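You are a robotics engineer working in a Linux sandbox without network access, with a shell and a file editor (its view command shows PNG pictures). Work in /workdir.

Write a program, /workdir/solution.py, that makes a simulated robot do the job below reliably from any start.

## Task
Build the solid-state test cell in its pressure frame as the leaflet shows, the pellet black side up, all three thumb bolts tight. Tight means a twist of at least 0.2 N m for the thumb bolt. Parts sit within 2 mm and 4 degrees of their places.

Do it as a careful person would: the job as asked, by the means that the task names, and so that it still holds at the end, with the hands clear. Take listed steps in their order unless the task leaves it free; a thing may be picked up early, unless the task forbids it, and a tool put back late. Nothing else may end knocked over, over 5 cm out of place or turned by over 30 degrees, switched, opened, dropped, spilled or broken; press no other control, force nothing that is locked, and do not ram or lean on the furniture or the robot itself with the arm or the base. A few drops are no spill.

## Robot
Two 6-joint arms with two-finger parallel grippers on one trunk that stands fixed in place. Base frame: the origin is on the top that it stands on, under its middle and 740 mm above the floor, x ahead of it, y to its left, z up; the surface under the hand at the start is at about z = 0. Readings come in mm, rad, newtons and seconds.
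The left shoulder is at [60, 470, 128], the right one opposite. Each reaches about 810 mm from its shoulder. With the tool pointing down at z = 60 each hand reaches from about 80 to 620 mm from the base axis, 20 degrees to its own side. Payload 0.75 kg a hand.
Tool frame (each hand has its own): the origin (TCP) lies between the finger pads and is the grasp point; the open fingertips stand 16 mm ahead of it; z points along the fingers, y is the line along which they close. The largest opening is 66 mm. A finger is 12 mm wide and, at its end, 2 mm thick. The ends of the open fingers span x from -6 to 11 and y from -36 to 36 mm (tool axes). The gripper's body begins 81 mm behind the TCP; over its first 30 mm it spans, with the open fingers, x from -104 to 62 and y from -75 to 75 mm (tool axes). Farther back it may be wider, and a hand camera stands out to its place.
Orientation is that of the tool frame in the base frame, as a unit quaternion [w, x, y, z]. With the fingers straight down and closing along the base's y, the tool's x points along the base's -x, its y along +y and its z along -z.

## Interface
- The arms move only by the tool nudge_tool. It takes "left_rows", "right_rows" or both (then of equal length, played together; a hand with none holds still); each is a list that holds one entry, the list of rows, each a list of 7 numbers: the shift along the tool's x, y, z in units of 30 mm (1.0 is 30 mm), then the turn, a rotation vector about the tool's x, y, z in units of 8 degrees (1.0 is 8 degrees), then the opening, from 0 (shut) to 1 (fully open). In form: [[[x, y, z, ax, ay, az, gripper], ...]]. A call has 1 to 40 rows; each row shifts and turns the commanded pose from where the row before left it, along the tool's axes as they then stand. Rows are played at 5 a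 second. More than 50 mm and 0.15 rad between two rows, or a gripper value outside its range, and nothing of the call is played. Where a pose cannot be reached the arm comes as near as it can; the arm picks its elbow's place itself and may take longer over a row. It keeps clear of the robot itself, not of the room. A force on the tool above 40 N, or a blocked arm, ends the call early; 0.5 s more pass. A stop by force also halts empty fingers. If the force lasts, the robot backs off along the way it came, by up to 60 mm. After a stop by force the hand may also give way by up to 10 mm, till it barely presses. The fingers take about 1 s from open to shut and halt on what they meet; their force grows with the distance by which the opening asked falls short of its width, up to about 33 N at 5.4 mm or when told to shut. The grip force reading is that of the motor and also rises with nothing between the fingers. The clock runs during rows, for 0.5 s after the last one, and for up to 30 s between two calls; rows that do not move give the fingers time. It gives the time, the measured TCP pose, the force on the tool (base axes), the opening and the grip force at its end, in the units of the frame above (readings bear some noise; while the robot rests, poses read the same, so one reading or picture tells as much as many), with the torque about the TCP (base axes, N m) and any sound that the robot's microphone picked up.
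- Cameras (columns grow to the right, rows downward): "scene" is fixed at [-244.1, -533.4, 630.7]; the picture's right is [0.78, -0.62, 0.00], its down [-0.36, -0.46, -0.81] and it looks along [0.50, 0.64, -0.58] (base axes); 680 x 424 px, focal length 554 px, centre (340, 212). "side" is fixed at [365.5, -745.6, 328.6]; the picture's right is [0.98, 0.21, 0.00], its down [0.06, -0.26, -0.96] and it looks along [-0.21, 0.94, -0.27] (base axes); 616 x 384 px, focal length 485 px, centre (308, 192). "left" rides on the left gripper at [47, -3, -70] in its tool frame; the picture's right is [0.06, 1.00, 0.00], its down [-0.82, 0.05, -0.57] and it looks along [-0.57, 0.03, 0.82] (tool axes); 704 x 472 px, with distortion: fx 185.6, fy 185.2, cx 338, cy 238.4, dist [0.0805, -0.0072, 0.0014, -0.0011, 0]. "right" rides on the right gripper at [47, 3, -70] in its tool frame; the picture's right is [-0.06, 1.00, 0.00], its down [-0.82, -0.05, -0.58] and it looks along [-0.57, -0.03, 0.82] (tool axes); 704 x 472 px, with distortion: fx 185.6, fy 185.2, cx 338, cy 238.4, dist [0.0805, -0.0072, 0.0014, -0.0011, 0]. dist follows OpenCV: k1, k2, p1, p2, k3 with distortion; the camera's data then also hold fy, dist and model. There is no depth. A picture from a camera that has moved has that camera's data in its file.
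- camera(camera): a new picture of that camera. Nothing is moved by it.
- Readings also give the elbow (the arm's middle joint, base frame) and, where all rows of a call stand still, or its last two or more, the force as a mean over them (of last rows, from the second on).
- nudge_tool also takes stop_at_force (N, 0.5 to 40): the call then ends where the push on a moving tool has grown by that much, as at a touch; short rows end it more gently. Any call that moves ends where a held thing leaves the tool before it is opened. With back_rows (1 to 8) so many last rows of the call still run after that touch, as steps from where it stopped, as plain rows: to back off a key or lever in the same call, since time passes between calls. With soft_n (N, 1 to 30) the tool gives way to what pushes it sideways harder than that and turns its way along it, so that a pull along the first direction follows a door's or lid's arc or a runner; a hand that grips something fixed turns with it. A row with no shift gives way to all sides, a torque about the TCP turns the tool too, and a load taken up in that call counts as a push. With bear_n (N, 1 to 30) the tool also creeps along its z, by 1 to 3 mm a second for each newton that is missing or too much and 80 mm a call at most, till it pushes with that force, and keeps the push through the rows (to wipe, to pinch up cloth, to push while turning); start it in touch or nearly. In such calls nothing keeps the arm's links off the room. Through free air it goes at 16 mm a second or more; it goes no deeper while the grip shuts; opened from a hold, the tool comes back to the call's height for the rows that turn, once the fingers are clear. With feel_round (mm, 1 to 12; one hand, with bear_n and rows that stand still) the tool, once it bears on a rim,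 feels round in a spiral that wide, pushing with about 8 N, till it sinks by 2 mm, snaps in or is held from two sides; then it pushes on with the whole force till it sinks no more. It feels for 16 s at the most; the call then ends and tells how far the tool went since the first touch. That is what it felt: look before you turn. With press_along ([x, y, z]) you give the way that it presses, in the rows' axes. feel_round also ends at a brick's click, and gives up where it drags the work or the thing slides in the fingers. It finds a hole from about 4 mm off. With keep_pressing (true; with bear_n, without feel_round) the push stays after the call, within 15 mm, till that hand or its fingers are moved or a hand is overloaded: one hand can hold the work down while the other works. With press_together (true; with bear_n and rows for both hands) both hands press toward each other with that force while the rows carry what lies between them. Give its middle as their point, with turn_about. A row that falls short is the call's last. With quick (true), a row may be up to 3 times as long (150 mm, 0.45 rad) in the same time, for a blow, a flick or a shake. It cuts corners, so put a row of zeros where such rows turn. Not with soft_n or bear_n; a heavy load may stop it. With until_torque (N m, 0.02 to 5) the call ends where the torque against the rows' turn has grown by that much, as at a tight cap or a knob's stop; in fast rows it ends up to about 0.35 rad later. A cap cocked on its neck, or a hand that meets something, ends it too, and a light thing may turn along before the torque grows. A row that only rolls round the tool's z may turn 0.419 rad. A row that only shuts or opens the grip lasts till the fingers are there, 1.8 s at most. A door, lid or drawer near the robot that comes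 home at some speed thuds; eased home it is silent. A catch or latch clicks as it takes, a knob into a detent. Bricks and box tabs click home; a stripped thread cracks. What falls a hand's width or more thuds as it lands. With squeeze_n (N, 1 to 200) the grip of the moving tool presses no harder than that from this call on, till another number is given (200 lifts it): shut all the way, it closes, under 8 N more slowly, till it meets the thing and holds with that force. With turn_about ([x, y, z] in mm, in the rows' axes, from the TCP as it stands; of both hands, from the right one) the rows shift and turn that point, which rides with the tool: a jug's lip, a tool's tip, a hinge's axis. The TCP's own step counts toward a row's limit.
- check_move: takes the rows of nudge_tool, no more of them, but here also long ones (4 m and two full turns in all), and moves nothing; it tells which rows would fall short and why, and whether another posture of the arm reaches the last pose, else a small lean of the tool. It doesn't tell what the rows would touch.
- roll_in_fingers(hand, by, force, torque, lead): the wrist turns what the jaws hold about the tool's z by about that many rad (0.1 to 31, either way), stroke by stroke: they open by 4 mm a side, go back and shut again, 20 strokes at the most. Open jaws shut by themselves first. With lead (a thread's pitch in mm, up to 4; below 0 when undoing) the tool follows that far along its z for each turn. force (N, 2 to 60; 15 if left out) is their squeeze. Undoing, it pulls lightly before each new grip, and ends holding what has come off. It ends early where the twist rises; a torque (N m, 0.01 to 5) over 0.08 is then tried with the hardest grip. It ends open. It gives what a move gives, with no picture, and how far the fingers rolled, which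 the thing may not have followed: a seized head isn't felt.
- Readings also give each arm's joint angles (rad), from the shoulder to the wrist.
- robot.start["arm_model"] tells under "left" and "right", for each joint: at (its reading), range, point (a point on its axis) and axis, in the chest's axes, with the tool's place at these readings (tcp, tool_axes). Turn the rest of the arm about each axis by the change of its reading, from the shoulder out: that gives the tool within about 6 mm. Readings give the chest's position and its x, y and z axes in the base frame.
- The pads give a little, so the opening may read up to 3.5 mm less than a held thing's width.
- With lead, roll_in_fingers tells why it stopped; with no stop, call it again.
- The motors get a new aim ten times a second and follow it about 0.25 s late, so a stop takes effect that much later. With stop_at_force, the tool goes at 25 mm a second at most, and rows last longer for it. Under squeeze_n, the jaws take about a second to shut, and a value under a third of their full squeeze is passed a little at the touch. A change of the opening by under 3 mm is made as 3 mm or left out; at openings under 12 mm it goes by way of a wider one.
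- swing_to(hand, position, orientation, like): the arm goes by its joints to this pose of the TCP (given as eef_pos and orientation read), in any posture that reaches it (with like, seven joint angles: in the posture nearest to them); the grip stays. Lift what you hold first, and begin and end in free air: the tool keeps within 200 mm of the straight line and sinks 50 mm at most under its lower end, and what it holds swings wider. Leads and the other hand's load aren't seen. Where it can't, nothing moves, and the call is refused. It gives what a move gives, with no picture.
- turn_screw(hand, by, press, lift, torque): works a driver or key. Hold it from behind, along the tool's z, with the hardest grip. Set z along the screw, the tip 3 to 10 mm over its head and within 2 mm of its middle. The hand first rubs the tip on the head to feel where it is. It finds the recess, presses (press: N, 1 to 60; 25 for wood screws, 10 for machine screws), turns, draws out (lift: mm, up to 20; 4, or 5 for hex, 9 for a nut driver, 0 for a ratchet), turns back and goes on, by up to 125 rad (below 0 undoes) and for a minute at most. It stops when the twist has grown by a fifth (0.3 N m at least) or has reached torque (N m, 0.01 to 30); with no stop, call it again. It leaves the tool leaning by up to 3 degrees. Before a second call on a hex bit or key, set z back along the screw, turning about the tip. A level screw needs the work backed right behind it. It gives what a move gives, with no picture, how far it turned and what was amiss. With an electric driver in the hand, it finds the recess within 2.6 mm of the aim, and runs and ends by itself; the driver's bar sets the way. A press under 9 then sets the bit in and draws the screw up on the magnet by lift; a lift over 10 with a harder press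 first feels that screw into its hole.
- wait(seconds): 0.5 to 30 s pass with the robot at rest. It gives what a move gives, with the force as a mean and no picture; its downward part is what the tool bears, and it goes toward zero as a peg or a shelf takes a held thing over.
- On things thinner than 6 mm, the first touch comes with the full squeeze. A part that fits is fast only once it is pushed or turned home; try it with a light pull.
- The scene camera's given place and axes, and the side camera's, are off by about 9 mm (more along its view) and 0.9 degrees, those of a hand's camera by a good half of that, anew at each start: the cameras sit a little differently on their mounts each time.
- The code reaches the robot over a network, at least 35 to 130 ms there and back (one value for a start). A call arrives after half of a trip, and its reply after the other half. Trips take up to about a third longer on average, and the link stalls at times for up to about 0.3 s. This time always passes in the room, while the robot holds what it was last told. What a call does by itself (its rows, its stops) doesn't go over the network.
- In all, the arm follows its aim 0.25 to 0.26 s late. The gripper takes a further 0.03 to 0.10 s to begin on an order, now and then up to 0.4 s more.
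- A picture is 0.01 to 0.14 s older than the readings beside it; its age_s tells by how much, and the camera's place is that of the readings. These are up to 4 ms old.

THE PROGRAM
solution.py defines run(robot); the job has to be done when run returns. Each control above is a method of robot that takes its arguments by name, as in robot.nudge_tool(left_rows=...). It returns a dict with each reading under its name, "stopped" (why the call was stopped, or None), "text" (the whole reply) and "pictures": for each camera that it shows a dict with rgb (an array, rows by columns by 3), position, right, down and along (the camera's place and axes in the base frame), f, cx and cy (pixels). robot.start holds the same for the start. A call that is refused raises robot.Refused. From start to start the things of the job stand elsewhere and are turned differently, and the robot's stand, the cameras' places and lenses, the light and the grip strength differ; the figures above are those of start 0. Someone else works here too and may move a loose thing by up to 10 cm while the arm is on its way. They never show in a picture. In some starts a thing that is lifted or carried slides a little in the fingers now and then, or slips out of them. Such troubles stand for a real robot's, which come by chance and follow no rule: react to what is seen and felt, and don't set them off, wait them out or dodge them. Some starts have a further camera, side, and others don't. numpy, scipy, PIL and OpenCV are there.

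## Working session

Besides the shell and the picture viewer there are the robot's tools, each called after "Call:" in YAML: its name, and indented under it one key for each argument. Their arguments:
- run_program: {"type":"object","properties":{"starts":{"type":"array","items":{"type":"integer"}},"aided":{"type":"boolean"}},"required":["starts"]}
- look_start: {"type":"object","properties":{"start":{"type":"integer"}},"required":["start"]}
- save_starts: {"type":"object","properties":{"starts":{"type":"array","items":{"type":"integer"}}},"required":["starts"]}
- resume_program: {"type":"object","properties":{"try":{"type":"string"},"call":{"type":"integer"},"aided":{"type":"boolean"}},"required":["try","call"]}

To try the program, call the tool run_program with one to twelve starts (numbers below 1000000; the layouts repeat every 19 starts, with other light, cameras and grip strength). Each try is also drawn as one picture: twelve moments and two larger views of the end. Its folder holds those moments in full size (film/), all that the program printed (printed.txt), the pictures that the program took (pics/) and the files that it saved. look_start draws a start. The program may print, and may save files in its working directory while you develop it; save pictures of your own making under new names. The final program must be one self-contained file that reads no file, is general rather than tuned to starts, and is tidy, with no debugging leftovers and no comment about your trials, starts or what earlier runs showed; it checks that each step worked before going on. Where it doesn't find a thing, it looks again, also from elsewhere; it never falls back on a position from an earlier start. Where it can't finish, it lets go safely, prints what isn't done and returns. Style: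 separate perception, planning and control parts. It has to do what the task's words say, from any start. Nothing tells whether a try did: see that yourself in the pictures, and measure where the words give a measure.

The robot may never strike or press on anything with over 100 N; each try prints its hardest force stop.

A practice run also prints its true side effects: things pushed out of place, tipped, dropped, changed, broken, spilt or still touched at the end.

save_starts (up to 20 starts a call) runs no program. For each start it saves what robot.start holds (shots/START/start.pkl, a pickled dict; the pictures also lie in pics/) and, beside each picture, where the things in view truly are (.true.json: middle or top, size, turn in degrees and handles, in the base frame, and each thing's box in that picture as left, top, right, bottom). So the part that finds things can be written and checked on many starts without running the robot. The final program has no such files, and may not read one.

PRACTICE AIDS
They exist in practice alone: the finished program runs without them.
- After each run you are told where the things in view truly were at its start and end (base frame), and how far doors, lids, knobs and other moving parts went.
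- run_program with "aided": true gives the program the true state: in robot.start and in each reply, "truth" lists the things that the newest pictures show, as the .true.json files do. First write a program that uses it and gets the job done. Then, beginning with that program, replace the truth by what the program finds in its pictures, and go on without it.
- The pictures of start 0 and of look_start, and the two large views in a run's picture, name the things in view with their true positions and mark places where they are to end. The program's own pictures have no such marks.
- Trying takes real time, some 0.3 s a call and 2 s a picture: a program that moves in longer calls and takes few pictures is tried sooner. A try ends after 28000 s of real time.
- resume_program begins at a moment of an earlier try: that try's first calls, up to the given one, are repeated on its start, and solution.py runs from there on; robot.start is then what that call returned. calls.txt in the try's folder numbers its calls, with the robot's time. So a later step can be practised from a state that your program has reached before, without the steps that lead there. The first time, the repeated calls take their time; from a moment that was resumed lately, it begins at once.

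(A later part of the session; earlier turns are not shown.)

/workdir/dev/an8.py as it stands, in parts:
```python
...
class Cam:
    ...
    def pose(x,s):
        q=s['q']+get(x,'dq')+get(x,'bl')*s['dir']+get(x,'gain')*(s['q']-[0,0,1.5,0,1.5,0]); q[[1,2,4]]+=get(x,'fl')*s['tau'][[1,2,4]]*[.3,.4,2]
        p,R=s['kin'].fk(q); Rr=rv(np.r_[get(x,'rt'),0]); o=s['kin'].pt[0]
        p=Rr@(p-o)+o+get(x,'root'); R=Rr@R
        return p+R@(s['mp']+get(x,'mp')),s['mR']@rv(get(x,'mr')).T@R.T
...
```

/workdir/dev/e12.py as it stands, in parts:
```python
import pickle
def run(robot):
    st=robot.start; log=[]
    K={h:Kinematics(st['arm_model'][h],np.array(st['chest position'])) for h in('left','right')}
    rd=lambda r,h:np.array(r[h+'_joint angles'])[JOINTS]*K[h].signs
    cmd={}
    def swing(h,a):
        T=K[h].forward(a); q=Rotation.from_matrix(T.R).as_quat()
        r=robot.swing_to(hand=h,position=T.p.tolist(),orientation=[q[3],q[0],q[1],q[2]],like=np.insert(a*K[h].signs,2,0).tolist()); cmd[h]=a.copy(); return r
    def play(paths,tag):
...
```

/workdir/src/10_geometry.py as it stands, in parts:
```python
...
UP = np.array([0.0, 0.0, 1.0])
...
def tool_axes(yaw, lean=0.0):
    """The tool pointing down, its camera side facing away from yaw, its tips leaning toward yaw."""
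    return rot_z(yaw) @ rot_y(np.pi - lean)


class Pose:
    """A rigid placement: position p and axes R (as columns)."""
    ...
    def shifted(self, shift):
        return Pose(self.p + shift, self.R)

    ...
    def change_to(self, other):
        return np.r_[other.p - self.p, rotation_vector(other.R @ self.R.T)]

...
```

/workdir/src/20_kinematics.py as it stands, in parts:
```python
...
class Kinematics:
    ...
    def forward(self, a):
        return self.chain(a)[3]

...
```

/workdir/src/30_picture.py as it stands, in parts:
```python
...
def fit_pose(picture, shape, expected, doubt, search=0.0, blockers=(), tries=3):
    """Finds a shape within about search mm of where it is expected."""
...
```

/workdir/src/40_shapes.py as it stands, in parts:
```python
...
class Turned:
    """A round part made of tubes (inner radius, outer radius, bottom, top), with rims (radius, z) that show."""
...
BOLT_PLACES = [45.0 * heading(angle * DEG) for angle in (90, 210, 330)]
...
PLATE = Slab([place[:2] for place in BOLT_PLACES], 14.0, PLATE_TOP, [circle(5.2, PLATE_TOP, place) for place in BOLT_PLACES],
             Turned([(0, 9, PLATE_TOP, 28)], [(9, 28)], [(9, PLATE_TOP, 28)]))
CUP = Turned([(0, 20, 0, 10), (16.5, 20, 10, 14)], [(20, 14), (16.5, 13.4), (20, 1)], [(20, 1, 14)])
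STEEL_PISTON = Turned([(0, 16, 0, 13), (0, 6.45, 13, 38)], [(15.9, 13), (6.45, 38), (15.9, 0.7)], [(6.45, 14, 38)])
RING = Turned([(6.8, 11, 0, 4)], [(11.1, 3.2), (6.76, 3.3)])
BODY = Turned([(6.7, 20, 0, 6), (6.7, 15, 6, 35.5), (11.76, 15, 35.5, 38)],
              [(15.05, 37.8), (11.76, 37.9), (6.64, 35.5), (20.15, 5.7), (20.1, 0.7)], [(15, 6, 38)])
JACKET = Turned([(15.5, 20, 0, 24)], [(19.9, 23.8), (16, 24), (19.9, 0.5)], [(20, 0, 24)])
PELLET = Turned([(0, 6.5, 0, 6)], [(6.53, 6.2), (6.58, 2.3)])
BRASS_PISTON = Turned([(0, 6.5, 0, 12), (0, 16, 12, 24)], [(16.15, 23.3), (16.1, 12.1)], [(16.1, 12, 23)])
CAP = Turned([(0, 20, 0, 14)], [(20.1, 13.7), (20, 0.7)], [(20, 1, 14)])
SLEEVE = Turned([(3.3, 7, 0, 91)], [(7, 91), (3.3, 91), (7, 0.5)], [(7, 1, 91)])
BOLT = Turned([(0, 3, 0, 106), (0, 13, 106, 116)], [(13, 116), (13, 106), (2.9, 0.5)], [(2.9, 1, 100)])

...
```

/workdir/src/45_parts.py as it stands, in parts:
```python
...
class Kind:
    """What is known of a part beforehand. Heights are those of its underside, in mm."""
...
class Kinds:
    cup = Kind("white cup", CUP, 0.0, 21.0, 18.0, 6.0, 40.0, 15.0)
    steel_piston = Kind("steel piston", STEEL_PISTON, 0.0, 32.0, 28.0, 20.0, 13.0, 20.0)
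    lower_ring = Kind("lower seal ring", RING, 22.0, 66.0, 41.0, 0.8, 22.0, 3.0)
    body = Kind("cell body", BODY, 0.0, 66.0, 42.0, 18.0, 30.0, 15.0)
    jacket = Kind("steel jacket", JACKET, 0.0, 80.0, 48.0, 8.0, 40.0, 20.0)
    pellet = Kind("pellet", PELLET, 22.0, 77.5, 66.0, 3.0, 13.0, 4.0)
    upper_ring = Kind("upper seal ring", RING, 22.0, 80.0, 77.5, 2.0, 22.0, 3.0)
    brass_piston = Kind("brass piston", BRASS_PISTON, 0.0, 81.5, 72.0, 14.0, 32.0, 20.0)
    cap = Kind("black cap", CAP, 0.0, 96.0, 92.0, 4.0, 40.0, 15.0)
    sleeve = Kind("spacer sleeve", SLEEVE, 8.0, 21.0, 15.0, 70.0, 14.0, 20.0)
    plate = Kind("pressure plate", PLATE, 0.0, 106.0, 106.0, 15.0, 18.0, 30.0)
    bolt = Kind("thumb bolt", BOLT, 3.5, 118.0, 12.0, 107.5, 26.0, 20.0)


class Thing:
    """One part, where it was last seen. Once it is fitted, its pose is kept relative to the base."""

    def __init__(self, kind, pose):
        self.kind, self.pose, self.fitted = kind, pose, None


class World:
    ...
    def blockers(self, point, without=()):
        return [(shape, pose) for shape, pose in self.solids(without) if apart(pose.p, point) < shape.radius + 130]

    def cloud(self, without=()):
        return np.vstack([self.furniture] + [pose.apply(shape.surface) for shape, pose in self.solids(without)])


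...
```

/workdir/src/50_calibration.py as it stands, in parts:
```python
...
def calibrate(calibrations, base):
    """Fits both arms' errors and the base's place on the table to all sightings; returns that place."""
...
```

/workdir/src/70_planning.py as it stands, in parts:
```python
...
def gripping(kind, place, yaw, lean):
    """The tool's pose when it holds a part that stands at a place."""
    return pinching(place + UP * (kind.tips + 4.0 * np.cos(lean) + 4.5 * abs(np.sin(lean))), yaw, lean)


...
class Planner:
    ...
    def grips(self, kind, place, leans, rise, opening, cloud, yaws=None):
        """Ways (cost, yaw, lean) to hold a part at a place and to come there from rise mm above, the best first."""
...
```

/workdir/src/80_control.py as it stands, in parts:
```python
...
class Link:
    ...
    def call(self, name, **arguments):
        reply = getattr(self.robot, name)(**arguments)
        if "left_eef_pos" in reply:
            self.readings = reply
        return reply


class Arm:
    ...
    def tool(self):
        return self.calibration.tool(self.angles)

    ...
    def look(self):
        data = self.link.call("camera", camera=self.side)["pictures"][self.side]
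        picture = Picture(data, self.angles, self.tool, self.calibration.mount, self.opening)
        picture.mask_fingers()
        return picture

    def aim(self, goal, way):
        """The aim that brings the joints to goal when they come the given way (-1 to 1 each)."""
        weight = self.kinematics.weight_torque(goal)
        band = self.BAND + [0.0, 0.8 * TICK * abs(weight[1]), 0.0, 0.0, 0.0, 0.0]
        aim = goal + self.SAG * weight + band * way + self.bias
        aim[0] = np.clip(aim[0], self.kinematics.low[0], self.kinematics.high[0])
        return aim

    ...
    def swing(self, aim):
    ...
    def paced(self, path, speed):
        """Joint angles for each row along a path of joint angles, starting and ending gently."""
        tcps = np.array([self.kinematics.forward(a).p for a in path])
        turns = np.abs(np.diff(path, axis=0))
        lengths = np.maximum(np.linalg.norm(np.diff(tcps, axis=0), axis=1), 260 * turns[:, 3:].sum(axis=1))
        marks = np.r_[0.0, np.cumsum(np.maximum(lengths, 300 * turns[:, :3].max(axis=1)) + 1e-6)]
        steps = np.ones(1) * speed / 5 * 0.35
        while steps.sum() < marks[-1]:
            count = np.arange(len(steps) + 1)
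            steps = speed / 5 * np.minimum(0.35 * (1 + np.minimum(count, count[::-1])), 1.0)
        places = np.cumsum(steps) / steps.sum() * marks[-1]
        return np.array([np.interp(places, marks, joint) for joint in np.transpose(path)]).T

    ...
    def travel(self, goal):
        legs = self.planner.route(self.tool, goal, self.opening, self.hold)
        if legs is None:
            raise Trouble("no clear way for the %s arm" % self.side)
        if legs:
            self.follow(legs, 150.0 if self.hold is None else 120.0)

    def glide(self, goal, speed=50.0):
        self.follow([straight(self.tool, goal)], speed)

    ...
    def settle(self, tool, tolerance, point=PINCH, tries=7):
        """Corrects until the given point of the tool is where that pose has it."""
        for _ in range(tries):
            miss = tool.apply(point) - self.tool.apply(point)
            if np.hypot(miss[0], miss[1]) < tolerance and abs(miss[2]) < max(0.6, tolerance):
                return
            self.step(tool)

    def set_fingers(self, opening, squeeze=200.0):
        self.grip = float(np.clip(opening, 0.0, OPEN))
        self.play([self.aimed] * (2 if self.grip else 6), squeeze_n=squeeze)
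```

Call:
run_program:
  starts: [3,5,7]
  aided: true

```text
start 3: the program ran to its end; ended at 324 s after 289 calls; force stops 0; side effects: none; picture: runs/019_start3/film.png
truly, at the start (base frame, mm): pressure frame base middle [225.0, 6.0, 11.0], turned 49.0 degrees; white insulator cup middle [320.0, 415.0, 7.0], turned -26.0 degrees; steel piston middle [211.0, 314.0, 19.0], turned -75.0 degrees; seal ring middle [363.0, 198.0, 24.0], turned -99.0 degrees; cell body middle [195.0, 160.0, 19.0], turned 62.0 degrees; steel jacket middle [362.0, 51.0, 12.0], turned -13.0 degrees; cell pellet middle [370.0, 242.0, 25.0], turned -99.0 degrees; seal ring middle [355.0, 153.0, 24.0], turned -99.0 degrees; brass piston middle [526.0, 305.0, 12.0], turned 107.0 degrees; black insulator cap middle [358.0, -66.0, 7.0], turned -93.0 degrees; pressure plate middle [69.0, -268.0, 14.0], turned 82.0 degrees; spacer sleeve middle [272.0, -136.0, 54.0], turned -113.0 degrees; spacer sleeve middle [252.0, -184.0, 54.0], turned -113.0 degrees; spacer sleeve middle [231.0, -232.0, 54.0], turned -113.0 degrees; thumb bolt middle [315.0, -155.0, 63.0], turned -113.0 degrees; thumb bolt middle [296.0, -204.0, 63.0], turned -113.0 degrees
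truly, at the end (base frame, mm): pressure frame base middle [225.0, 6.0, 11.0], turned 49.0 degrees; white insulator cup middle [225.0, 6.0, 24.0], turned -83.0 degrees; steel piston middle [225.0, 5.0, 46.0], turned -99.0 degrees; seal ring middle [225.0, 5.0, 41.0], turned -125.0 degrees; cell body middle [225.0, 5.0, 62.0], turned 60.0 degrees; steel jacket middle [225.0, 5.0, 61.0], turned -28.0 degrees; cell pellet middle [370.0, 242.0, 25.0], turned -99.0 degrees; seal ring middle [355.0, 153.0, 24.0], turned -99.0 degrees; brass piston middle [526.0, 305.0, 12.0], turned 107.0 degrees; black insulator cap middle [358.0, -66.0, 7.0], turned -93.0 degrees; pressure plate middle [69.0, -268.0, 14.0], turned 82.0 degrees; spacer sleeve middle [272.0, -136.0, 54.0], turned -113.0 degrees; spacer sleeve middle [252.0, -184.0, 54.0], turned -113.0 degrees; spacer sleeve middle [231.0, -232.0, 54.0], turned -113.0 degrees; thumb bolt middle [315.0, -155.0, 63.0], turned -113.0 degrees; thumb bolt middle [296.0, -204.0, 63.0], turned -113.0 degrees
0.04, 0.06] 0.99 142
  after [-0.15, 0.06, 24.92] 0.71 0.82 94
take lower seal ring left 0 d1 [4.71, -1.3, 0.64] 0.96 d2 [-0.03, -0.07, 0.95] 0.9 hold [3.95, -0.12, 16.68] 0.87 open 21.6 2.0
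  hold change [-0.01, 0.06, 0.05] [-0.06, -0.05, 0.0] 0.71 52
  base change [0.21, -0.15, 0.11] [0.09, 0.04, 0.07] 1.0 120
  miss [0.14, 0.01, -0.48]
  lower 66.5:67.4(0.6,-1.1) 65.0:64.9(-1.0,0.7) 63.5:64.8(0.1,-0.7) 62.0:63.4(0.1,-0.8) 60.5:61.1(-0.2,-0.1) 58.0:59.3(-0.3,0.2) 56.5:58.3(-0.2,-0.1) 55.0:55.9(-0.1,-0.2) 52.5:53.2(0.1,-0.2) 50.0:51.0(0.0,-0.4) 47.5:48.5(0.0,-0.0) 45.0:46.2(0.0,0.2) 42.5:42.6(-0.1,0.0) 40.0:41.0(0.1,-0.5) 37.5:39.4(0.1,-0.3) 36.0:38.7(0.2,-0.7) 34.5:38.5(0.3,-0.9) 33.0:37.6(0.2,-0.7)
  hold change [-0.57, 0.28, -0.39] [-0.04, -0.15, 0.0] 0.57 54
  released at [230.52, 3.13, 38.63]
  base change [0.2, -0.39, 0.26] [0.06, 0.02, 0.1] 0.99 134
  after [0.01, -0.45, 38.2] 0.08 0.98 24
take cell body left 0 d1 [4.66, -2.91, -0.15] 0.82 d2 [0.18, 0.56, 0.35] 0.79 hold [1.21, 0.0, 34.17] 0.81 open 29.1 11.8
  hold change [0.15, -0.01, -0.21] [-0.06, -0.16, -0.0] 0.77 153
  base change [0.26, -0.41, 0.04] [-0.04, -0.04, 0.05] 1.0 104
  miss [0.09, 0.25, 0.43]
  lower 66.5:66.9(-0.0,0.4) 65.0:65.6(-0.0,0.9) 63.5:64.2(0.0,0.8) 62.0:62.8(-0.0,0.7) 59.5:59.9(0.0,0.4) 57.0:58.0(0.1,0.3) 54.5:54.6(0.1,0.5) 52.0:52.8(0.0,0.7) 49.5:49.7(0.0,0.7) 47.0:47.2(0.2,0.5) 44.5:44.8(0.1,0.7) 42.0:42.8(0.1,0.5) 39.5:42.8(0.5,-0.7) 38.0:42.6(0.8,-1.2)
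  hold change [0.36, -0.0, -0.01] [0.06, 0.81, -0.0] 0.8 153
  released at [230.41, 3.39, 42.86]
  base change [-0.16, -0.2, 0.01] [0.08, 0.06, 0.05] 1.0 153
  after [-0.19, -0.77, 42.52] 0.22 0.82 212
take steel jacket left 0 d1 [5.67, -2.06, 0.84] 0.82 d2 [-0.06, 0.37, 0.66] 0.78 hold [2.21, -0.03, 21.97] 0.82 open 39.2 21.0
  hold change [-0.02, -0.02, -0.05] [-0.23, -0.19, 0.0] 0.87 118
  base change [-0.06, -0.32, 0.29] [-0.03, 0.0, 0.04] 0.99 104
  miss [0.14, -0.1, -0.4]
  lower 80.5:80.4(-1.3,-0.5) 79.0:78.8(-0.6,-0.6) 77.5:77.0(-0.3,1.3) 76.0:76.2(0.5,-1.9) 73.5:72.6(-0.8,1.7) 71.0:71.7(0.2,-1.2) 68.5:68.0(-0.5,0.9) 66.0:65.7(-0.2,0.4) 63.5:63.5(-0.4,0.4) 61.0:59.5(0.0,1.2) 58.5:58.4(-0.7,-0.6) 56.0:53.5(-0.1,0.4) 53.5:53.5(0.1,0.1) 51.0:51.0(1.0,-0.2) 48.5:49.3(0.3,-0.9) 46.0:49.1(0.2,-0.7) 44.5:49.0(0.1,-0.9)
  hold change [0.22, 0.27, -0.21] [-0.51, 1.52, -0.0] 0.59 117
  released at [229.64, 3.37, 49.53]
  base change [0.06, -0.25, 0.14] [0.06, 0.04, 0.07] 1.0 149
  after [-0.8, -1.4, 48.52] 1.08 0.69 108

start 5: the program ran to its end; ended at 407 s after 342 calls; force stops 0; side effects: none; picture: runs/019_start5/film.png
truly, at the start (base frame, mm): pressure frame base middle [272.0, -32.0, 11.0], turned 102.0 degrees; white insulator cup middle [465.0, 249.0, 7.0], turned 84.0 degrees; steel piston middle [276.0, 159.0, 19.0], turned 139.0 degrees; seal ring middle [362.0, 171.0, 24.0], turned -98.0 degrees; cell body middle [88.0, -14.0, 19.0], turned 101.0 degrees; steel jacket middle [416.0, -26.0, 12.0], turned 80.0 degrees; cell pellet middle [368.0, 214.0, 25.0], turned -98.0 degrees; seal ring middle [356.0, 125.0, 24.0], turned -98.0 degrees; brass piston middle [360.0, 350.0, 12.0], turned 35.0 degrees; black insulator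 cap middle [195.0, -163.0, 7.0], turned -104.0 degrees; pressure plate middle [220.0, -365.0, 14.0], turned 133.0 degrees; spacer sleeve middle [352.0, -193.0, 54.0], turned -69.0 degrees; spacer sleeve middle [371.0, -242.0, 54.0], turned -69.0 degrees; spacer sleeve middle [389.0, -291.0, 54.0], turned -69.0 degrees; thumb bolt middle [396.0, -177.0, 63.0], turned -69.0 degrees; thumb bolt middle [417.0, -226.0, 63.0], turned -69.0 degrees
truly, at the end (base frame, mm): pressure frame base middle [272.0, -32.0, 11.0], turned 102.0 degrees; white insulator cup middle [272.0, -31.0, 24.0], turned 46.0 degrees; steel piston middle [272.0, -31.0, 46.0], turned 130.0 degrees; seal ring middle [272.0, -31.0, 41.0], turned -118.0 degrees; cell body middle [272.0, -31.0, 62.0], turned 18.0 degrees; steel jacket middle [272.0, -31.0, 61.0], turned 94.0 degrees; cell pellet middle [368.0, 214.0, 25.0], turned -98.0 degrees; seal ring middle [356.0, 125.0, 24.0], turned -98.0 degrees; brass piston middle [360.0, 350.0, 12.0], turned 35.0 degrees; black insulator cap middle [195.0, -163.0, 7.0], turned -104.0 degrees; pressure plate middle [220.0, -365.0, 14.0], turned 133.0 degrees; spacer sleeve middle [352.0, -193.0, 54.0], turned -69.0 degrees; spacer sleeve middle [371.0, -242.0, 54.0], turned -69.0 degrees; spacer sleeve middle [389.0, -291.0, 54.0], turned -69.0 degrees; thumb bolt middle [396.0, -177.0, 63.0], turned -69.0 degrees; thumb bolt middle [417.0, -226.0, 63.0], turned -69.0 degrees
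3.5:63.4(0.5,-0.9) 62.0:63.3(-0.2,0.2) 60.5:58.1(-0.6,0.8) 58.0:57.9(-0.1,1.2) 55.5:56.2(-0.5,0.0) 53.0:53.7(1.0,0.3) 50.5:51.4(0.1,1.0) 48.0:49.0(0.4,0.5) 45.5:46.7(0.6,0.2) 43.0:43.9(0.4,0.3) 40.5:41.3(0.4,0.5) 38.0:39.4(0.2,0.3) 36.5:39.0(0.3,0.3) 35.0:38.7(0.6,-0.2) 33.5:38.6(0.5,-0.3)
  hold change [-0.39, -0.08, 0.17] [-0.06, 0.1, -0.0] 0.55 52
  released at [276.9, -31.4, 38.6]
  base change [0.17, -0.07, 0.26] [0.02, -0.02, -0.02] 0.96 136
  after [-0.61, -0.16, 38.12] 0.09 0.98 25
take cell body right 25 d1 [3.75, 0.46, 0.27] 0.89 d2 [-0.05, 0.05, 0.36] 0.83 hold [12.25, -0.14, 31.52] 0.82 open 29.0 13.5
  hold change [-0.01, 0.1, -0.07] [-0.21, -0.28, 0.1] 0.8 176
  miss [-0.14, -0.04, -0.52]
  lower 0.5:0.6(-0.4,0.8) -1.0:0.7(-0.3,1.2) -2.5:0.7(-0.2,1.0) -4.0:1.0(0.1,1.6)
  hold change [0.09, -0.01, -0.04] [-0.02, 0.2, 0.01] 0.82 176
  released at [204.9, 76.02, 0.89]
take cell body left 0 d1 [1.86, -0.37, -0.52] 0.81 d2 [0.07, 0.08, 0.21] 0.77 hold [3.21, -0.07, 33.83] 0.75 open 29.0 13.1
  hold change [-0.06, 0.04, 0.36] [0.06, 0.23, 0.0] 0.73 156
  base change [-0.1, -0.08, 0.16] [-0.03, -0.02, 0.05] 0.98 107
  miss [0.01, -0.94, 1.94]
  lower 66.5:65.4(-0.4,-0.1) 65.0:65.5(-0.8,0.2) 63.5:61.5(-0.4,1.3) 62.0:61.5(0.1,-0.0) 59.5:57.7(-0.5,-0.1) 57.0:55.8(-0.5,0.8) 54.5:54.7(-0.1,0.4) 52.0:51.6(-0.2,0.1) 49.5:46.5(-0.7,0.8) 47.0:46.3(0.2,0.4) 44.5:43.4(-0.3,0.4) 42.0:42.4(-0.5,0.5) 39.5:42.0(-0.0,-0.7) 38.0:42.4(0.1,-1.0)
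  hold change [0.58, -0.03, -0.16] [0.02, 1.08, 0.0] 0.77 158
  released at [275.77, -30.63, 42.67]
  base change [0.19, 0.21, 0.12] [0.03, -0.02, 0.04] 0.97 148
  after [-0.12, 0.74, 42.24] 0.34 0.82 212
take steel jacket right 0 d1 [3.98, 2.11, 0.94] 0.73 d2 [-0.23, 0.66, -0.85] 0.81 hold [1.28, 0.05, 20.43] 0.78 open 39.1 18.2
  hold change [0.02, -0.01, 0.07] [0.08, 0.14, 0.0] 0.83 117
  base change [0.32, 0.07, -0.0] [-0.0, -0.03, 0.0] 0.99 106
  miss [-0.94, -0.07, 0.09]
  lower 80.5:80.9(-0.0,-0.7) 79.0:77.4(-0.9,0.0) 77.5:76.6(-1.6,-0.7) 76.0:74.7(-0.2,-0.4) 73.5:71.4(-1.0,0.1) 71.0:69.7(-0.6,-1.5) 68.5:68.1(-0.5,-0.5) 66.0:64.5(-1.5,0.2) 63.5:63.9(-0.7,-0.5) 61.0:60.3(-0.0,-0.3) 58.5:57.6(-1.1,-0.1) 56.0:56.7(-0.0,0.2) 53.5:52.2(-1.2,0.1) 51.0:51.7(-0.4,0.1) 48.5:49.6(-0.1,0.2) 46.0:49.4(0.1,0.9) 44.5:49.5(0.1,1.7)
  hold change [0.07, -0.16, -0.23] [0.05, 1.36, 0.0] 0.65 117
  released at [276.74, -28.79, 49.74]
  base change [0.04, 0.08, -0.09] [0.02, -0.02, -0.03] 0.92 152
  after [1.01, -0.74, 47.89] 1.29 0.79 95

start 7: the program crashed; ended at 336 s after 285 calls; force stops 0; side effects: none; picture: runs/019_start7/film.png
truly, at the start (base frame, mm): pressure frame base middle [284.0, 17.0, 11.0], turned 18.0 degrees; white insulator cup middle [163.0, 204.0, 7.0], turned -90.0 degrees; steel piston middle [46.0, 234.0, 19.0], turned 22.0 degrees; seal ring middle [319.0, 189.0, 24.0], turned -96.0 degrees; cell body middle [233.0, 276.0, 19.0], turned -80.0 degrees; steel jacket middle [406.0, -18.0, 12.0], turned 135.0 degrees; cell pellet middle [324.0, 233.0, 25.0], turned -96.0 degrees; seal ring middle [315.0, 144.0, 24.0], turned -96.0 degrees; brass piston middle [433.0, 380.0, 12.0], turned 176.0 degrees; black insulator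 cap middle [183.0, -143.0, 7.0], turned -101.0 degrees; pressure plate middle [241.0, -295.0, 14.0], turned 20.0 degrees; spacer sleeve middle [385.0, -119.0, 54.0], turned -92.0 degrees; spacer sleeve middle [383.0, -171.0, 54.0], turned -92.0 degrees; spacer sleeve middle [382.0, -223.0, 54.0], turned -92.0 degrees; thumb bolt middle [432.0, -121.0, 63.0], turned -92.0 degrees; thumb bolt middle [432.0, -174.0, 63.0], turned -92.0 degrees
truly, at the end (base frame, mm): pressure frame base middle [284.0, 17.0, 11.0], turned 18.0 degrees; white insulator cup middle [284.0, 16.0, 24.0], turned -84.0 degrees; steel piston middle [284.0, 16.0, 46.0], turned 111.0 degrees; seal ring middle [284.0, 15.0, 41.0], turned -112.0 degrees; cell body middle [284.0, 16.0, 62.0], turned -95.0 degrees; steel jacket middle [406.0, -18.0, 12.0], turned 135.0 degrees; cell pellet middle [324.0, 233.0, 25.0], turned -96.0 degrees; seal ring middle [315.0, 144.0, 24.0], turned -96.0 degrees; brass piston middle [433.0, 380.0, 12.0], turned 176.0 degrees; black insulator cap middle [183.0, -143.0, 7.0], turned -101.0 degrees; pressure plate middle [241.0, -295.0, 14.0], turned 20.0 degrees; spacer sleeve middle [385.0, -119.0, 54.0], turned -92.0 degrees; spacer sleeve middle [383.0, -171.0, 54.0], turned -92.0 degrees; spacer sleeve middle [382.0, -223.0, 54.0], turned -92.0 degrees; thumb bolt middle [432.0, -121.0, 63.0], turned -92.0 degrees; thumb bolt middle [432.0, -174.0, 63.0], turned -92.0 degrees
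0.41, -0.06, 0.21] [0.06, -0.02, 0.08] 0.96 136
  after [-0.2, -1.33, 37.73] 0.14 0.99 24
take cell body left 0 d1 [1.84, -0.28, -0.12] 0.83 d2 [-0.02, 0.12, 0.02] 0.8 hold [1.86, -0.02, 33.21] 0.83 open 29.0 12.3
  hold change [-0.09, 0.02, 0.4] [0.03, 0.31, 0.0] 0.75 152
  base change [-0.07, 0.09, 0.12] [-0.03, -0.02, -0.05] 0.98 103
  miss [-0.13, -0.38, -0.14]
  lower 66.5:67.5(0.1,-0.8) 65.0:64.0(0.1,0.1) 63.5:64.0(-0.2,0.3) 62.0:62.9(0.4,-0.8) 59.5:59.4(0.2,-0.3) 57.0:58.1(0.4,-0.8) 54.5:55.3(0.3,-0.7) 52.0:53.0(0.4,-0.8) 49.5:50.1(0.1,-0.2) 47.0:47.9(0.4,-0.9) 44.5:46.0(0.2,-0.2) 43.0:43.7(0.5,-0.7) 40.5:42.1(0.2,-0.3) 39.0:42.1(0.3,-0.7) 37.5:41.8(0.7,-1.6)
  hold change [0.51, 0.01, -0.14] [-0.11, 0.96, 0.0] 0.81 153
  released at [286.61, 15.24, 42.07]
  base change [0.02, 0.1, 0.15] [0.04, -0.01, 0.02] 0.99 147
  after [0.07, -0.86, 42.36] 0.46 0.79 212
Traceback (most recent call last):
  File "solution.py", line 1200, in run
    j.fit([t for t in j.world.things if t.kind is k][0],Pose([0,0,0]))
    ~~~~~^^^^^^^^^^^^^^^^^^^^^^^^^^^^^^^^^^^^^^^^^^^^^^^^^^^^^^^^^^^^^
  File "solution.py", line 1190, in fit
    self.take(t.arm,thing,t.take_yaw,t.lean); self.put(t.arm,thing,local,t.put_yaw,t.lean,k.entry,k.seat); return t.arm
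    ~~~~~~~~~^^^^^^^^^^^^^^^^^^^^^^^^^^^^^^^
  File "solution.py", line 1114, in take
    arm.travel(gripping(k,thing.pose.p,yaw,lean).shifted(UP*rise))
    ~~~~~~~~~~^^^^^^^^^^^^^^^^^^^^^^^^^^^^^^^^^^^^^^^^^^^^^^^^^^^^
  File "solution.py", line 1012, in travel
    self.follow(legs, 150.0 if self.hold is None else 120.0)
    ~~~~~~~~~~~^^^^^^^^^^^^^^^^^^^^^^^^^^^^^^^^^^^^^^^^^^^^^
  File "solution.py", line 1004, in follow
    self.play(aims)
    ~~~~~~~~~^^^^^^
  File "solution.py", line 978, in play
    self.check(self.link.call("nudge_tool", **{self.side + "_rows": [rows]}, **options))
               ~~~~~~~~~~~~~~^^^^^^^^^^^^^^^^^^^^^^^^^^^^^^^^^^^^^^^^^^^^^^^^^^^^^^^^^^
  File "solution.py", line 899, in call
    reply = getattr(self.robot, name)(**arguments)
Refused: row 3 steps farther than a row can; nothing moved
```

View /workdir/runs/019_start5/film.png

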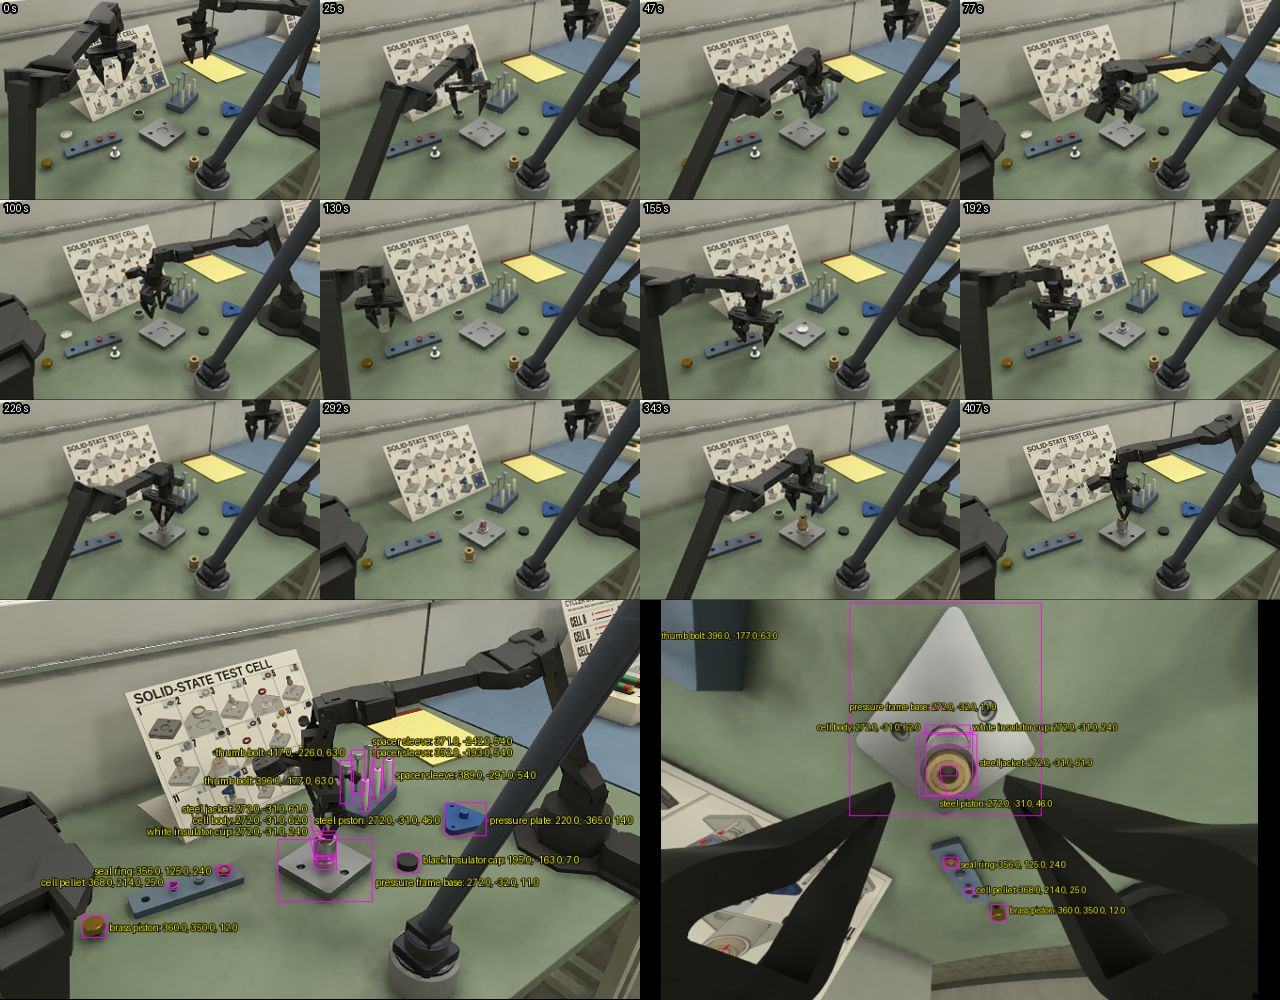

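```bash
cd /workdir; head -c 3500 runs/019_start5/printed.txt; ls runs/019_start5/pics | head -5; ls runs/019_start5/pics | wc -l; wc -l solution.py src/*; sed -n 40,46p runs/019_start5/calls.txt | cut -c1-200
```

```text
cal 8 [-0.15, 0.24, -0.25, 1.39, -0.46, 0.5] [5.0, -6.93, -2.11]
cal 8 [0.81, 0.44, -0.0, -1.05, -2.53, 0.15] [2.12, -0.66, 1.95]
base [276.18, -30.39, 0.0] 102.03
take white cup left 0 d1 [3.25, 2.36, 0.35] 0.94 d2 [0.48, 0.51, -0.25] 0.93 hold [2.35, -0.06, 21.68] 0.9 open 39.4 13.3
  hold change [0.02, -0.02, -0.01] [0.09, -0.28, -0.0] 0.78 121
  base change [0.29, 0.06, 0.19] [0.07, -0.04, 0.06] 0.94 115
  miss [-0.11, -0.28, 0.55]
  lower 21.5:21.1(0.7,0.6) 20.0:19.9(-0.2,-0.3) 18.5:18.9(-0.5,0.1) 17.0:17.3(0.6,0.2) 14.5:17.1(0.4,-0.7) 13.0:17.3(0.4,-0.3)
  hold change [-0.41, -0.02, 0.4] [-0.05, -0.73, -0.0] 0.82 123
  released at [277.12, -31.11, 17.01]
  base change [0.53, 0.24, 0.58] [0.05, -0.07, 0.05] 0.95 132
  after [-0.64, -0.15, 16.83] 0.31 0.91 121
take steel piston left 0 d1 [4.25, 1.39, -1.03] 0.81 d2 [-0.21, -0.02, -0.01] 0.71 hold [3.38, 0.01, 36.22] 0.54 open 12.2 18.2
  hold change [-0.13, 0.03, -0.03] [0.02, 0.06, -0.0] 0.76 65
  base change [0.36, -0.08, 0.2] [-0.0, -0.05, 0.08] 0.95 113
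  miss [-0.15, 0.07, -0.36]
  lower 32.5:34.3(0.3,-1.2) 31.0:31.9(0.3,-1.0) 29.5:31.3(0.4,-1.3) 28.0:29.0(-0.1,-0.4) 25.5:27.0(0.3,-0.8) 24.0:26.5(0.2,-1.2) 22.5:26.3(0.3,-1.4) 21.0:26.1(0.4,-1.5)
  hold change [0.89, -0.18, -0.66] [-0.03, 0.6, 0.0] 0.67 64
  released at [276.38, -31.25, 27.11]
  base change [0.13, -0.13, 0.26] [0.03, -0.02, 0.03] 0.96 146
  after [-0.71, 0.25, 25.59] 1.69 0.76 91
take lower seal ring left 0 d1 [4.18, 2.06, -0.16] 0.99 d2 [-0.08, -0.24, 0.11] 0.93 hold [1.86, -0.12, 16.08] 0.89 open 21.5 3.0
  hold change [0.38, 0.05, -0.16] [0.02, -0.26, 0.0] 0.71 52
  base change [0.31, -0.29, 0.41] [-0.02, -0.04, 0.02] 0.97 119
  miss [0.27, -0.17, 0.45]
  lower 66.5:64.7(-0.2,0.8) 65.0:64.7(0.1,1.3) 63.5:63.4(0.5,-0.9) 62.0:63.3(-0.2,0.2) 60.5:58.1(-0.6,0.8) 58.0:57.9(-0.1,1.2) 55.5:56.2(-0.5,0.0) 53.0:53.7(1.0,0.3) 50.5:51.4(0.1,1.0) 48.0:49.0(0.4,0.5) 45.5:46.7(0.6,0.2) 43.0:43.9(0.4,0.3) 40.5:41.3(0.4,0.5) 38.0:39.4(0.2,0.3) 36.5:39.0(0.3,0.3) 35.0:38.7(0.6,-0.2) 33.5:38.6(0.5,-0.3)
  hold change [-0.39, -0.08, 0.17] [-0.06, 0.1, -0.0] 0.55 52
  released at [276.9, -31.4, 38.6]
  base change [0.17, -0.07, 0.26] [0.02, -0.02, -0.02] 0.96 136
  after [-0.61, -0.16, 38.12] 0.09 0.98 25
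take cell body right 25 d1 [3.75, 0.46, 0.27] 0.89 d2 [-0.05, 0.05, 0.36] 0.83 hold [12.25, -0.14, 31.52] 0.82 open 29.0 13.5
  hold change [-0.01, 0.1, -0.07] [-0.21, -0.28, 0.1] 0.8 176
  miss [-0.14, -0.04, -0.52]
  lower 0.5:0.6(-0.4,0.8) -1.0:0.7(-0.3,1.2) -2.5:0.7(-0.2,1.0) -4.0:1.0(0.1,1.6)
  hold change [0.09, -0.01, -0.04] [-0.02, 0.2, 0.01] 0.82 176
  released at [204.9, 76.02, 0.89]
take cell body left 0 d1 [1.86, -0.37, -0.52] 0.81 d2 [0.07, 0.08, 0.21] 0.77 hold [3.21, -0.07, 33.83] 0.75 open 29.0 13.1
  hold change [-0.06, 0.04, 0.36] [0.06, 0.23, 0.0] 0.73 156
  base change [-0.1, -0.08, 0.16] [-0.03, -0.02, 0.05] 0.98 107
  miss [0.01, -0.94, 1.94]
  lower 66.5:65.4(-0.4,-0.1) 65.0:65.5(-0.8,0.2) 63.5:61.5(-0.4,1.3) 62.0:61.5(0.1,-0.0) 59.5:57.7(-0.5,-0.1) 57.0:55.8(-0.5,0.8) 54.5:54.7(-0.1,0.4) 52.0:51.6(-0.2,0.1) 49.5:46.5(-0.7,0.8) 47.0:46.3(0.2,0.4) 44.5:43.4(-0.3,0.4) 42.0:42.4(-0.5,0.5) 39.5:42.0(-0.0,-0.7) 38.0:42.4(0.1,-1.0)
  hold change [0.58, -0.03, -0.16] [0.02, 1.08, 0.0] 0.77 158
  released at [275.77, -30.63, 42.67]
  base change [0.19, 0.21, 0.12] [0.03, -0.02, 0.04] 0.97 148
  after [-0.12, 0.74, 42.24] 0.34 0.82 212
take steel jacket right 0 d1 [3.98, 2.11, 0.94] 0.73 d2 [-0.23, 0.66, -0.85] 0.000_left.json
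000_left.png
000_right.json
000_right.png
000_scene.json
144
  1202 solution.py
    97 src/10_geometry.py
    79 src/20_kinematics.py
   162 src/30_picture.py
   160 src/40_shapes.py
    65 src/45_parts.py
    83 src/50_calibration.py
   171 src/70_planning.py
    64 src/75_transfers.py
   155 src/80_control.py
  2238 total
40 66.4 s nudge_tool
41 67.1 s swing_to
42 67.2 s camera
43 70.7 s nudge_tool
44 71.5 s swing_to
45 71.6 s camera
46 77.2 s nudge_tool
```

```bash
cd /workdir; python3 - <<'E'
s=open('src/80_control.py').read()
old=s[s.index("        tcps = np.array([self.kinematics.forward(a).p"):s.index("        steps = np.ones(1)")]
s=s.replace(old,'''        poses = [self.kinematics.forward(a) for a in path]
        changes = np.array([a.change_to(b) for a, b in zip(poses, poses[1:])])
        lengths = np.max([np.linalg.norm(changes[:, :3], axis=1), 250 * np.linalg.norm(changes[:, 3:], axis=1),
                          250 * np.abs(np.diff(path, axis=0)).max(axis=1)], axis=0)
        marks = np.r_[0.0, np.cumsum(lengths + 1e-6)]
''')
open('src/80_control.py','w').write(s)
s=open('src/40_shapes.py').read()
s=s.replace("Turned([(0, 3, 0, 106), (0, 13, 106, 116)], [(13, 116), (13, 106), (2.9, 0.5)], [(2.9, 1, 100)])","Turned([(0, 3, 0, 109), (0, 13, 109, 119)], [(13, 119), (13, 109), (2.9, 0.5)], [(2.9, 1, 100)])")
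s=s.replace("Turned([(0, 16, 0, 13), (0, 6.45, 13, 38)], [(15.9, 13),","Turned([(0, 16, 0, 12), (0, 6.45, 12, 38)], [(15.9, 12),")
open('src/40_shapes.py','w').write(s)
s=open('src/45_parts.py').read()
a=s.index("    cup = Kind("); b=s.index("\n\nclass Thing")
s=s[:a]+'''    cup = Kind("white cup", CUP, 0.0, 21.0, 17.0, 6.0, 40.0, 15.0)
    steel_piston = Kind("steel piston", STEEL_PISTON, 0.0, 31.0, 27.0, 20.0, 13.0, 20.0)
    lower_ring = Kind("lower seal ring", RING, 22.0, 65.0, 39.0, 0.8, 22.0, 3.0)
    body = Kind("cell body", BODY, 0.0, 65.0, 43.0, 18.0, 30.0, 15.0)
    jacket = Kind("steel jacket", JACKET, 0.0, 81.0, 49.0, 8.0, 40.0, 20.0)
    pellet = Kind("pellet", PELLET, 22.0, 79.0, 65.0, 3.2, 13.0, 4.0)
    upper_ring = Kind("upper seal ring", RING, 22.0, 81.0, 78.5, 2.0, 22.0, 3.0)
    brass_piston = Kind("brass piston", BRASS_PISTON, 0.0, 82.5, 71.0, 14.0, 32.0, 20.0)
    cap = Kind("black cap", CAP, 0.0, 95.0, 91.0, 4.0, 40.0, 15.0)
    sleeve = Kind("spacer sleeve", SLEEVE, 8.0, 21.0, 15.0, 72.0, 14.0, 20.0)
    plate = Kind("pressure plate", PLATE, 0.0, 107.0, 105.0, 15.0, 18.0, 30.0)
    bolt = Kind("thumb bolt", BOLT, 3.5, 118.0, 15.0, 110.5, 26.0, 20.0)
'''+s[b:]
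open('src/45_parts.py','w').write(s)
s=open('dev/job1.py').read()
s=s.replace("z=self.lower(arm,tool,entry+2,seat-(8 if cell else 3))","""if k is Kinds.bolt and cell:
            self.lower(arm,tool,entry+2,entry-16); self.look(arm,'deep '+k.name); arm.glide(tool.shifted(UP*(seat+8)),30.); z=self.lower(arm,tool,seat+8,seat-8)
        elif k is Kinds.pellet: z=self.lower(arm,tool,entry+2,76.6); z=seat
        else: z=self.lower(arm,tool,entry+2,seat-(8 if cell else 3))""")
s=s[:s.index("def run(robot)")]+'''
    def tighten(self, thing):
        w=self.world; k=thing.kind
        opts=[(g,arm) for arm in self.arms for g in arm.planner.grips(k,thing.pose.p,[0.],25.,34.,w.cloud([thing]))[:1]]
        if not opts: note('cannot tighten'); return
        (c,yaw,_),arm=min(opts,key=lambda o:o[0][0]); self.use(arm)
        G=lambda:gripping(k,thing.pose.p,yaw,0.).shifted(tool_axes(yaw)[:,0]*2.8)
        arm.travel(G().shifted(UP*25)); p=self.look(arm,'before turn')
        f=fit_pose(p,k.shape,thing.pose,[2,2,1,.005,.005,.005],4,w.blockers(thing.pose.p,[thing])); note('  bolt',f.pose.p-thing.pose.p,f.support); thing.pose=f.pose
        arm.set_fingers(40); arm.glide(G().shifted(UP*1.5)); arm.settle(G(),.5); self.look(arm,'at turn')
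        for i in range(4):
            t0=self.link.readings['time_s']; a0=arm.tool
            r=self.link.call('roll_in_fingers',hand=arm.side,by=25,force=15,torque=.3,lead=1.0)
            note('  roll',r['time_s']-t0,a0.change_to(arm.tool),r['stopped'],[l for l in r['text'].split('\\n') if not l.startswith(('left_','right_','chest','time'))])
            self.look(arm,'turned')
            if 'tight' in r['text'] or 'torque' in r['text'] or 'twist' in r['text']: break
        arm.grip=arm.opening; arm.swing(arm.aim(arm.angles,0.)); arm.set_fingers(44); arm.glide(arm.tool.shifted(UP*30)); self.look(arm,'after turn')

MOVES=[]
def logged(name):
    f=getattr(Arm,name)
    def g(self,aim,**kw):
        a=self.angles; b=self.aimed; f(self,aim,**kw); MOVES.append((name,self.side,b,self.aimed,a,self.angles,self.link.readings['time_s'],self.hold and self.hold.kind.name,self.bias.copy()))
    setattr(Arm,name,g)
logged('swing'); logged('play')
def run(robot):
    j=Job(robot); j.seed(robot.start['truth']); T=lambda k:[t for t in j.world.things if t.kind is k and t.fitted is None]
    try:
        j.calibrate()
        for k in (Kinds.cup,Kinds.steel_piston,Kinds.lower_ring,Kinds.body,Kinds.jacket,Kinds.pellet,Kinds.upper_ring,Kinds.brass_piston,Kinds.cap):
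            j.fit(T(k)[0],Pose([0,0,0]))
        for p in BOLT_PLACES: j.fit(max(T(Kinds.sleeve),key=lambda t:t.pose.p[1]),Pose(p))
        j.fit(T(Kinds.plate)[0],Pose([0,0,0]))
        bolts=sorted(T(Kinds.bolt),key=lambda t:-t.pose.p[1])
        for t,p in zip(bolts,BOLT_PLACES): j.fit(t,Pose(p))
        for t in bolts: j.tighten(t)
    finally: pickle.dump((LOG,MOVES),open('log.pkl','wb'))
'''
open('dev/job1.py','w').write(s)
E
dev/mk.sh dev/job1.py
```

```text
(no output)
```

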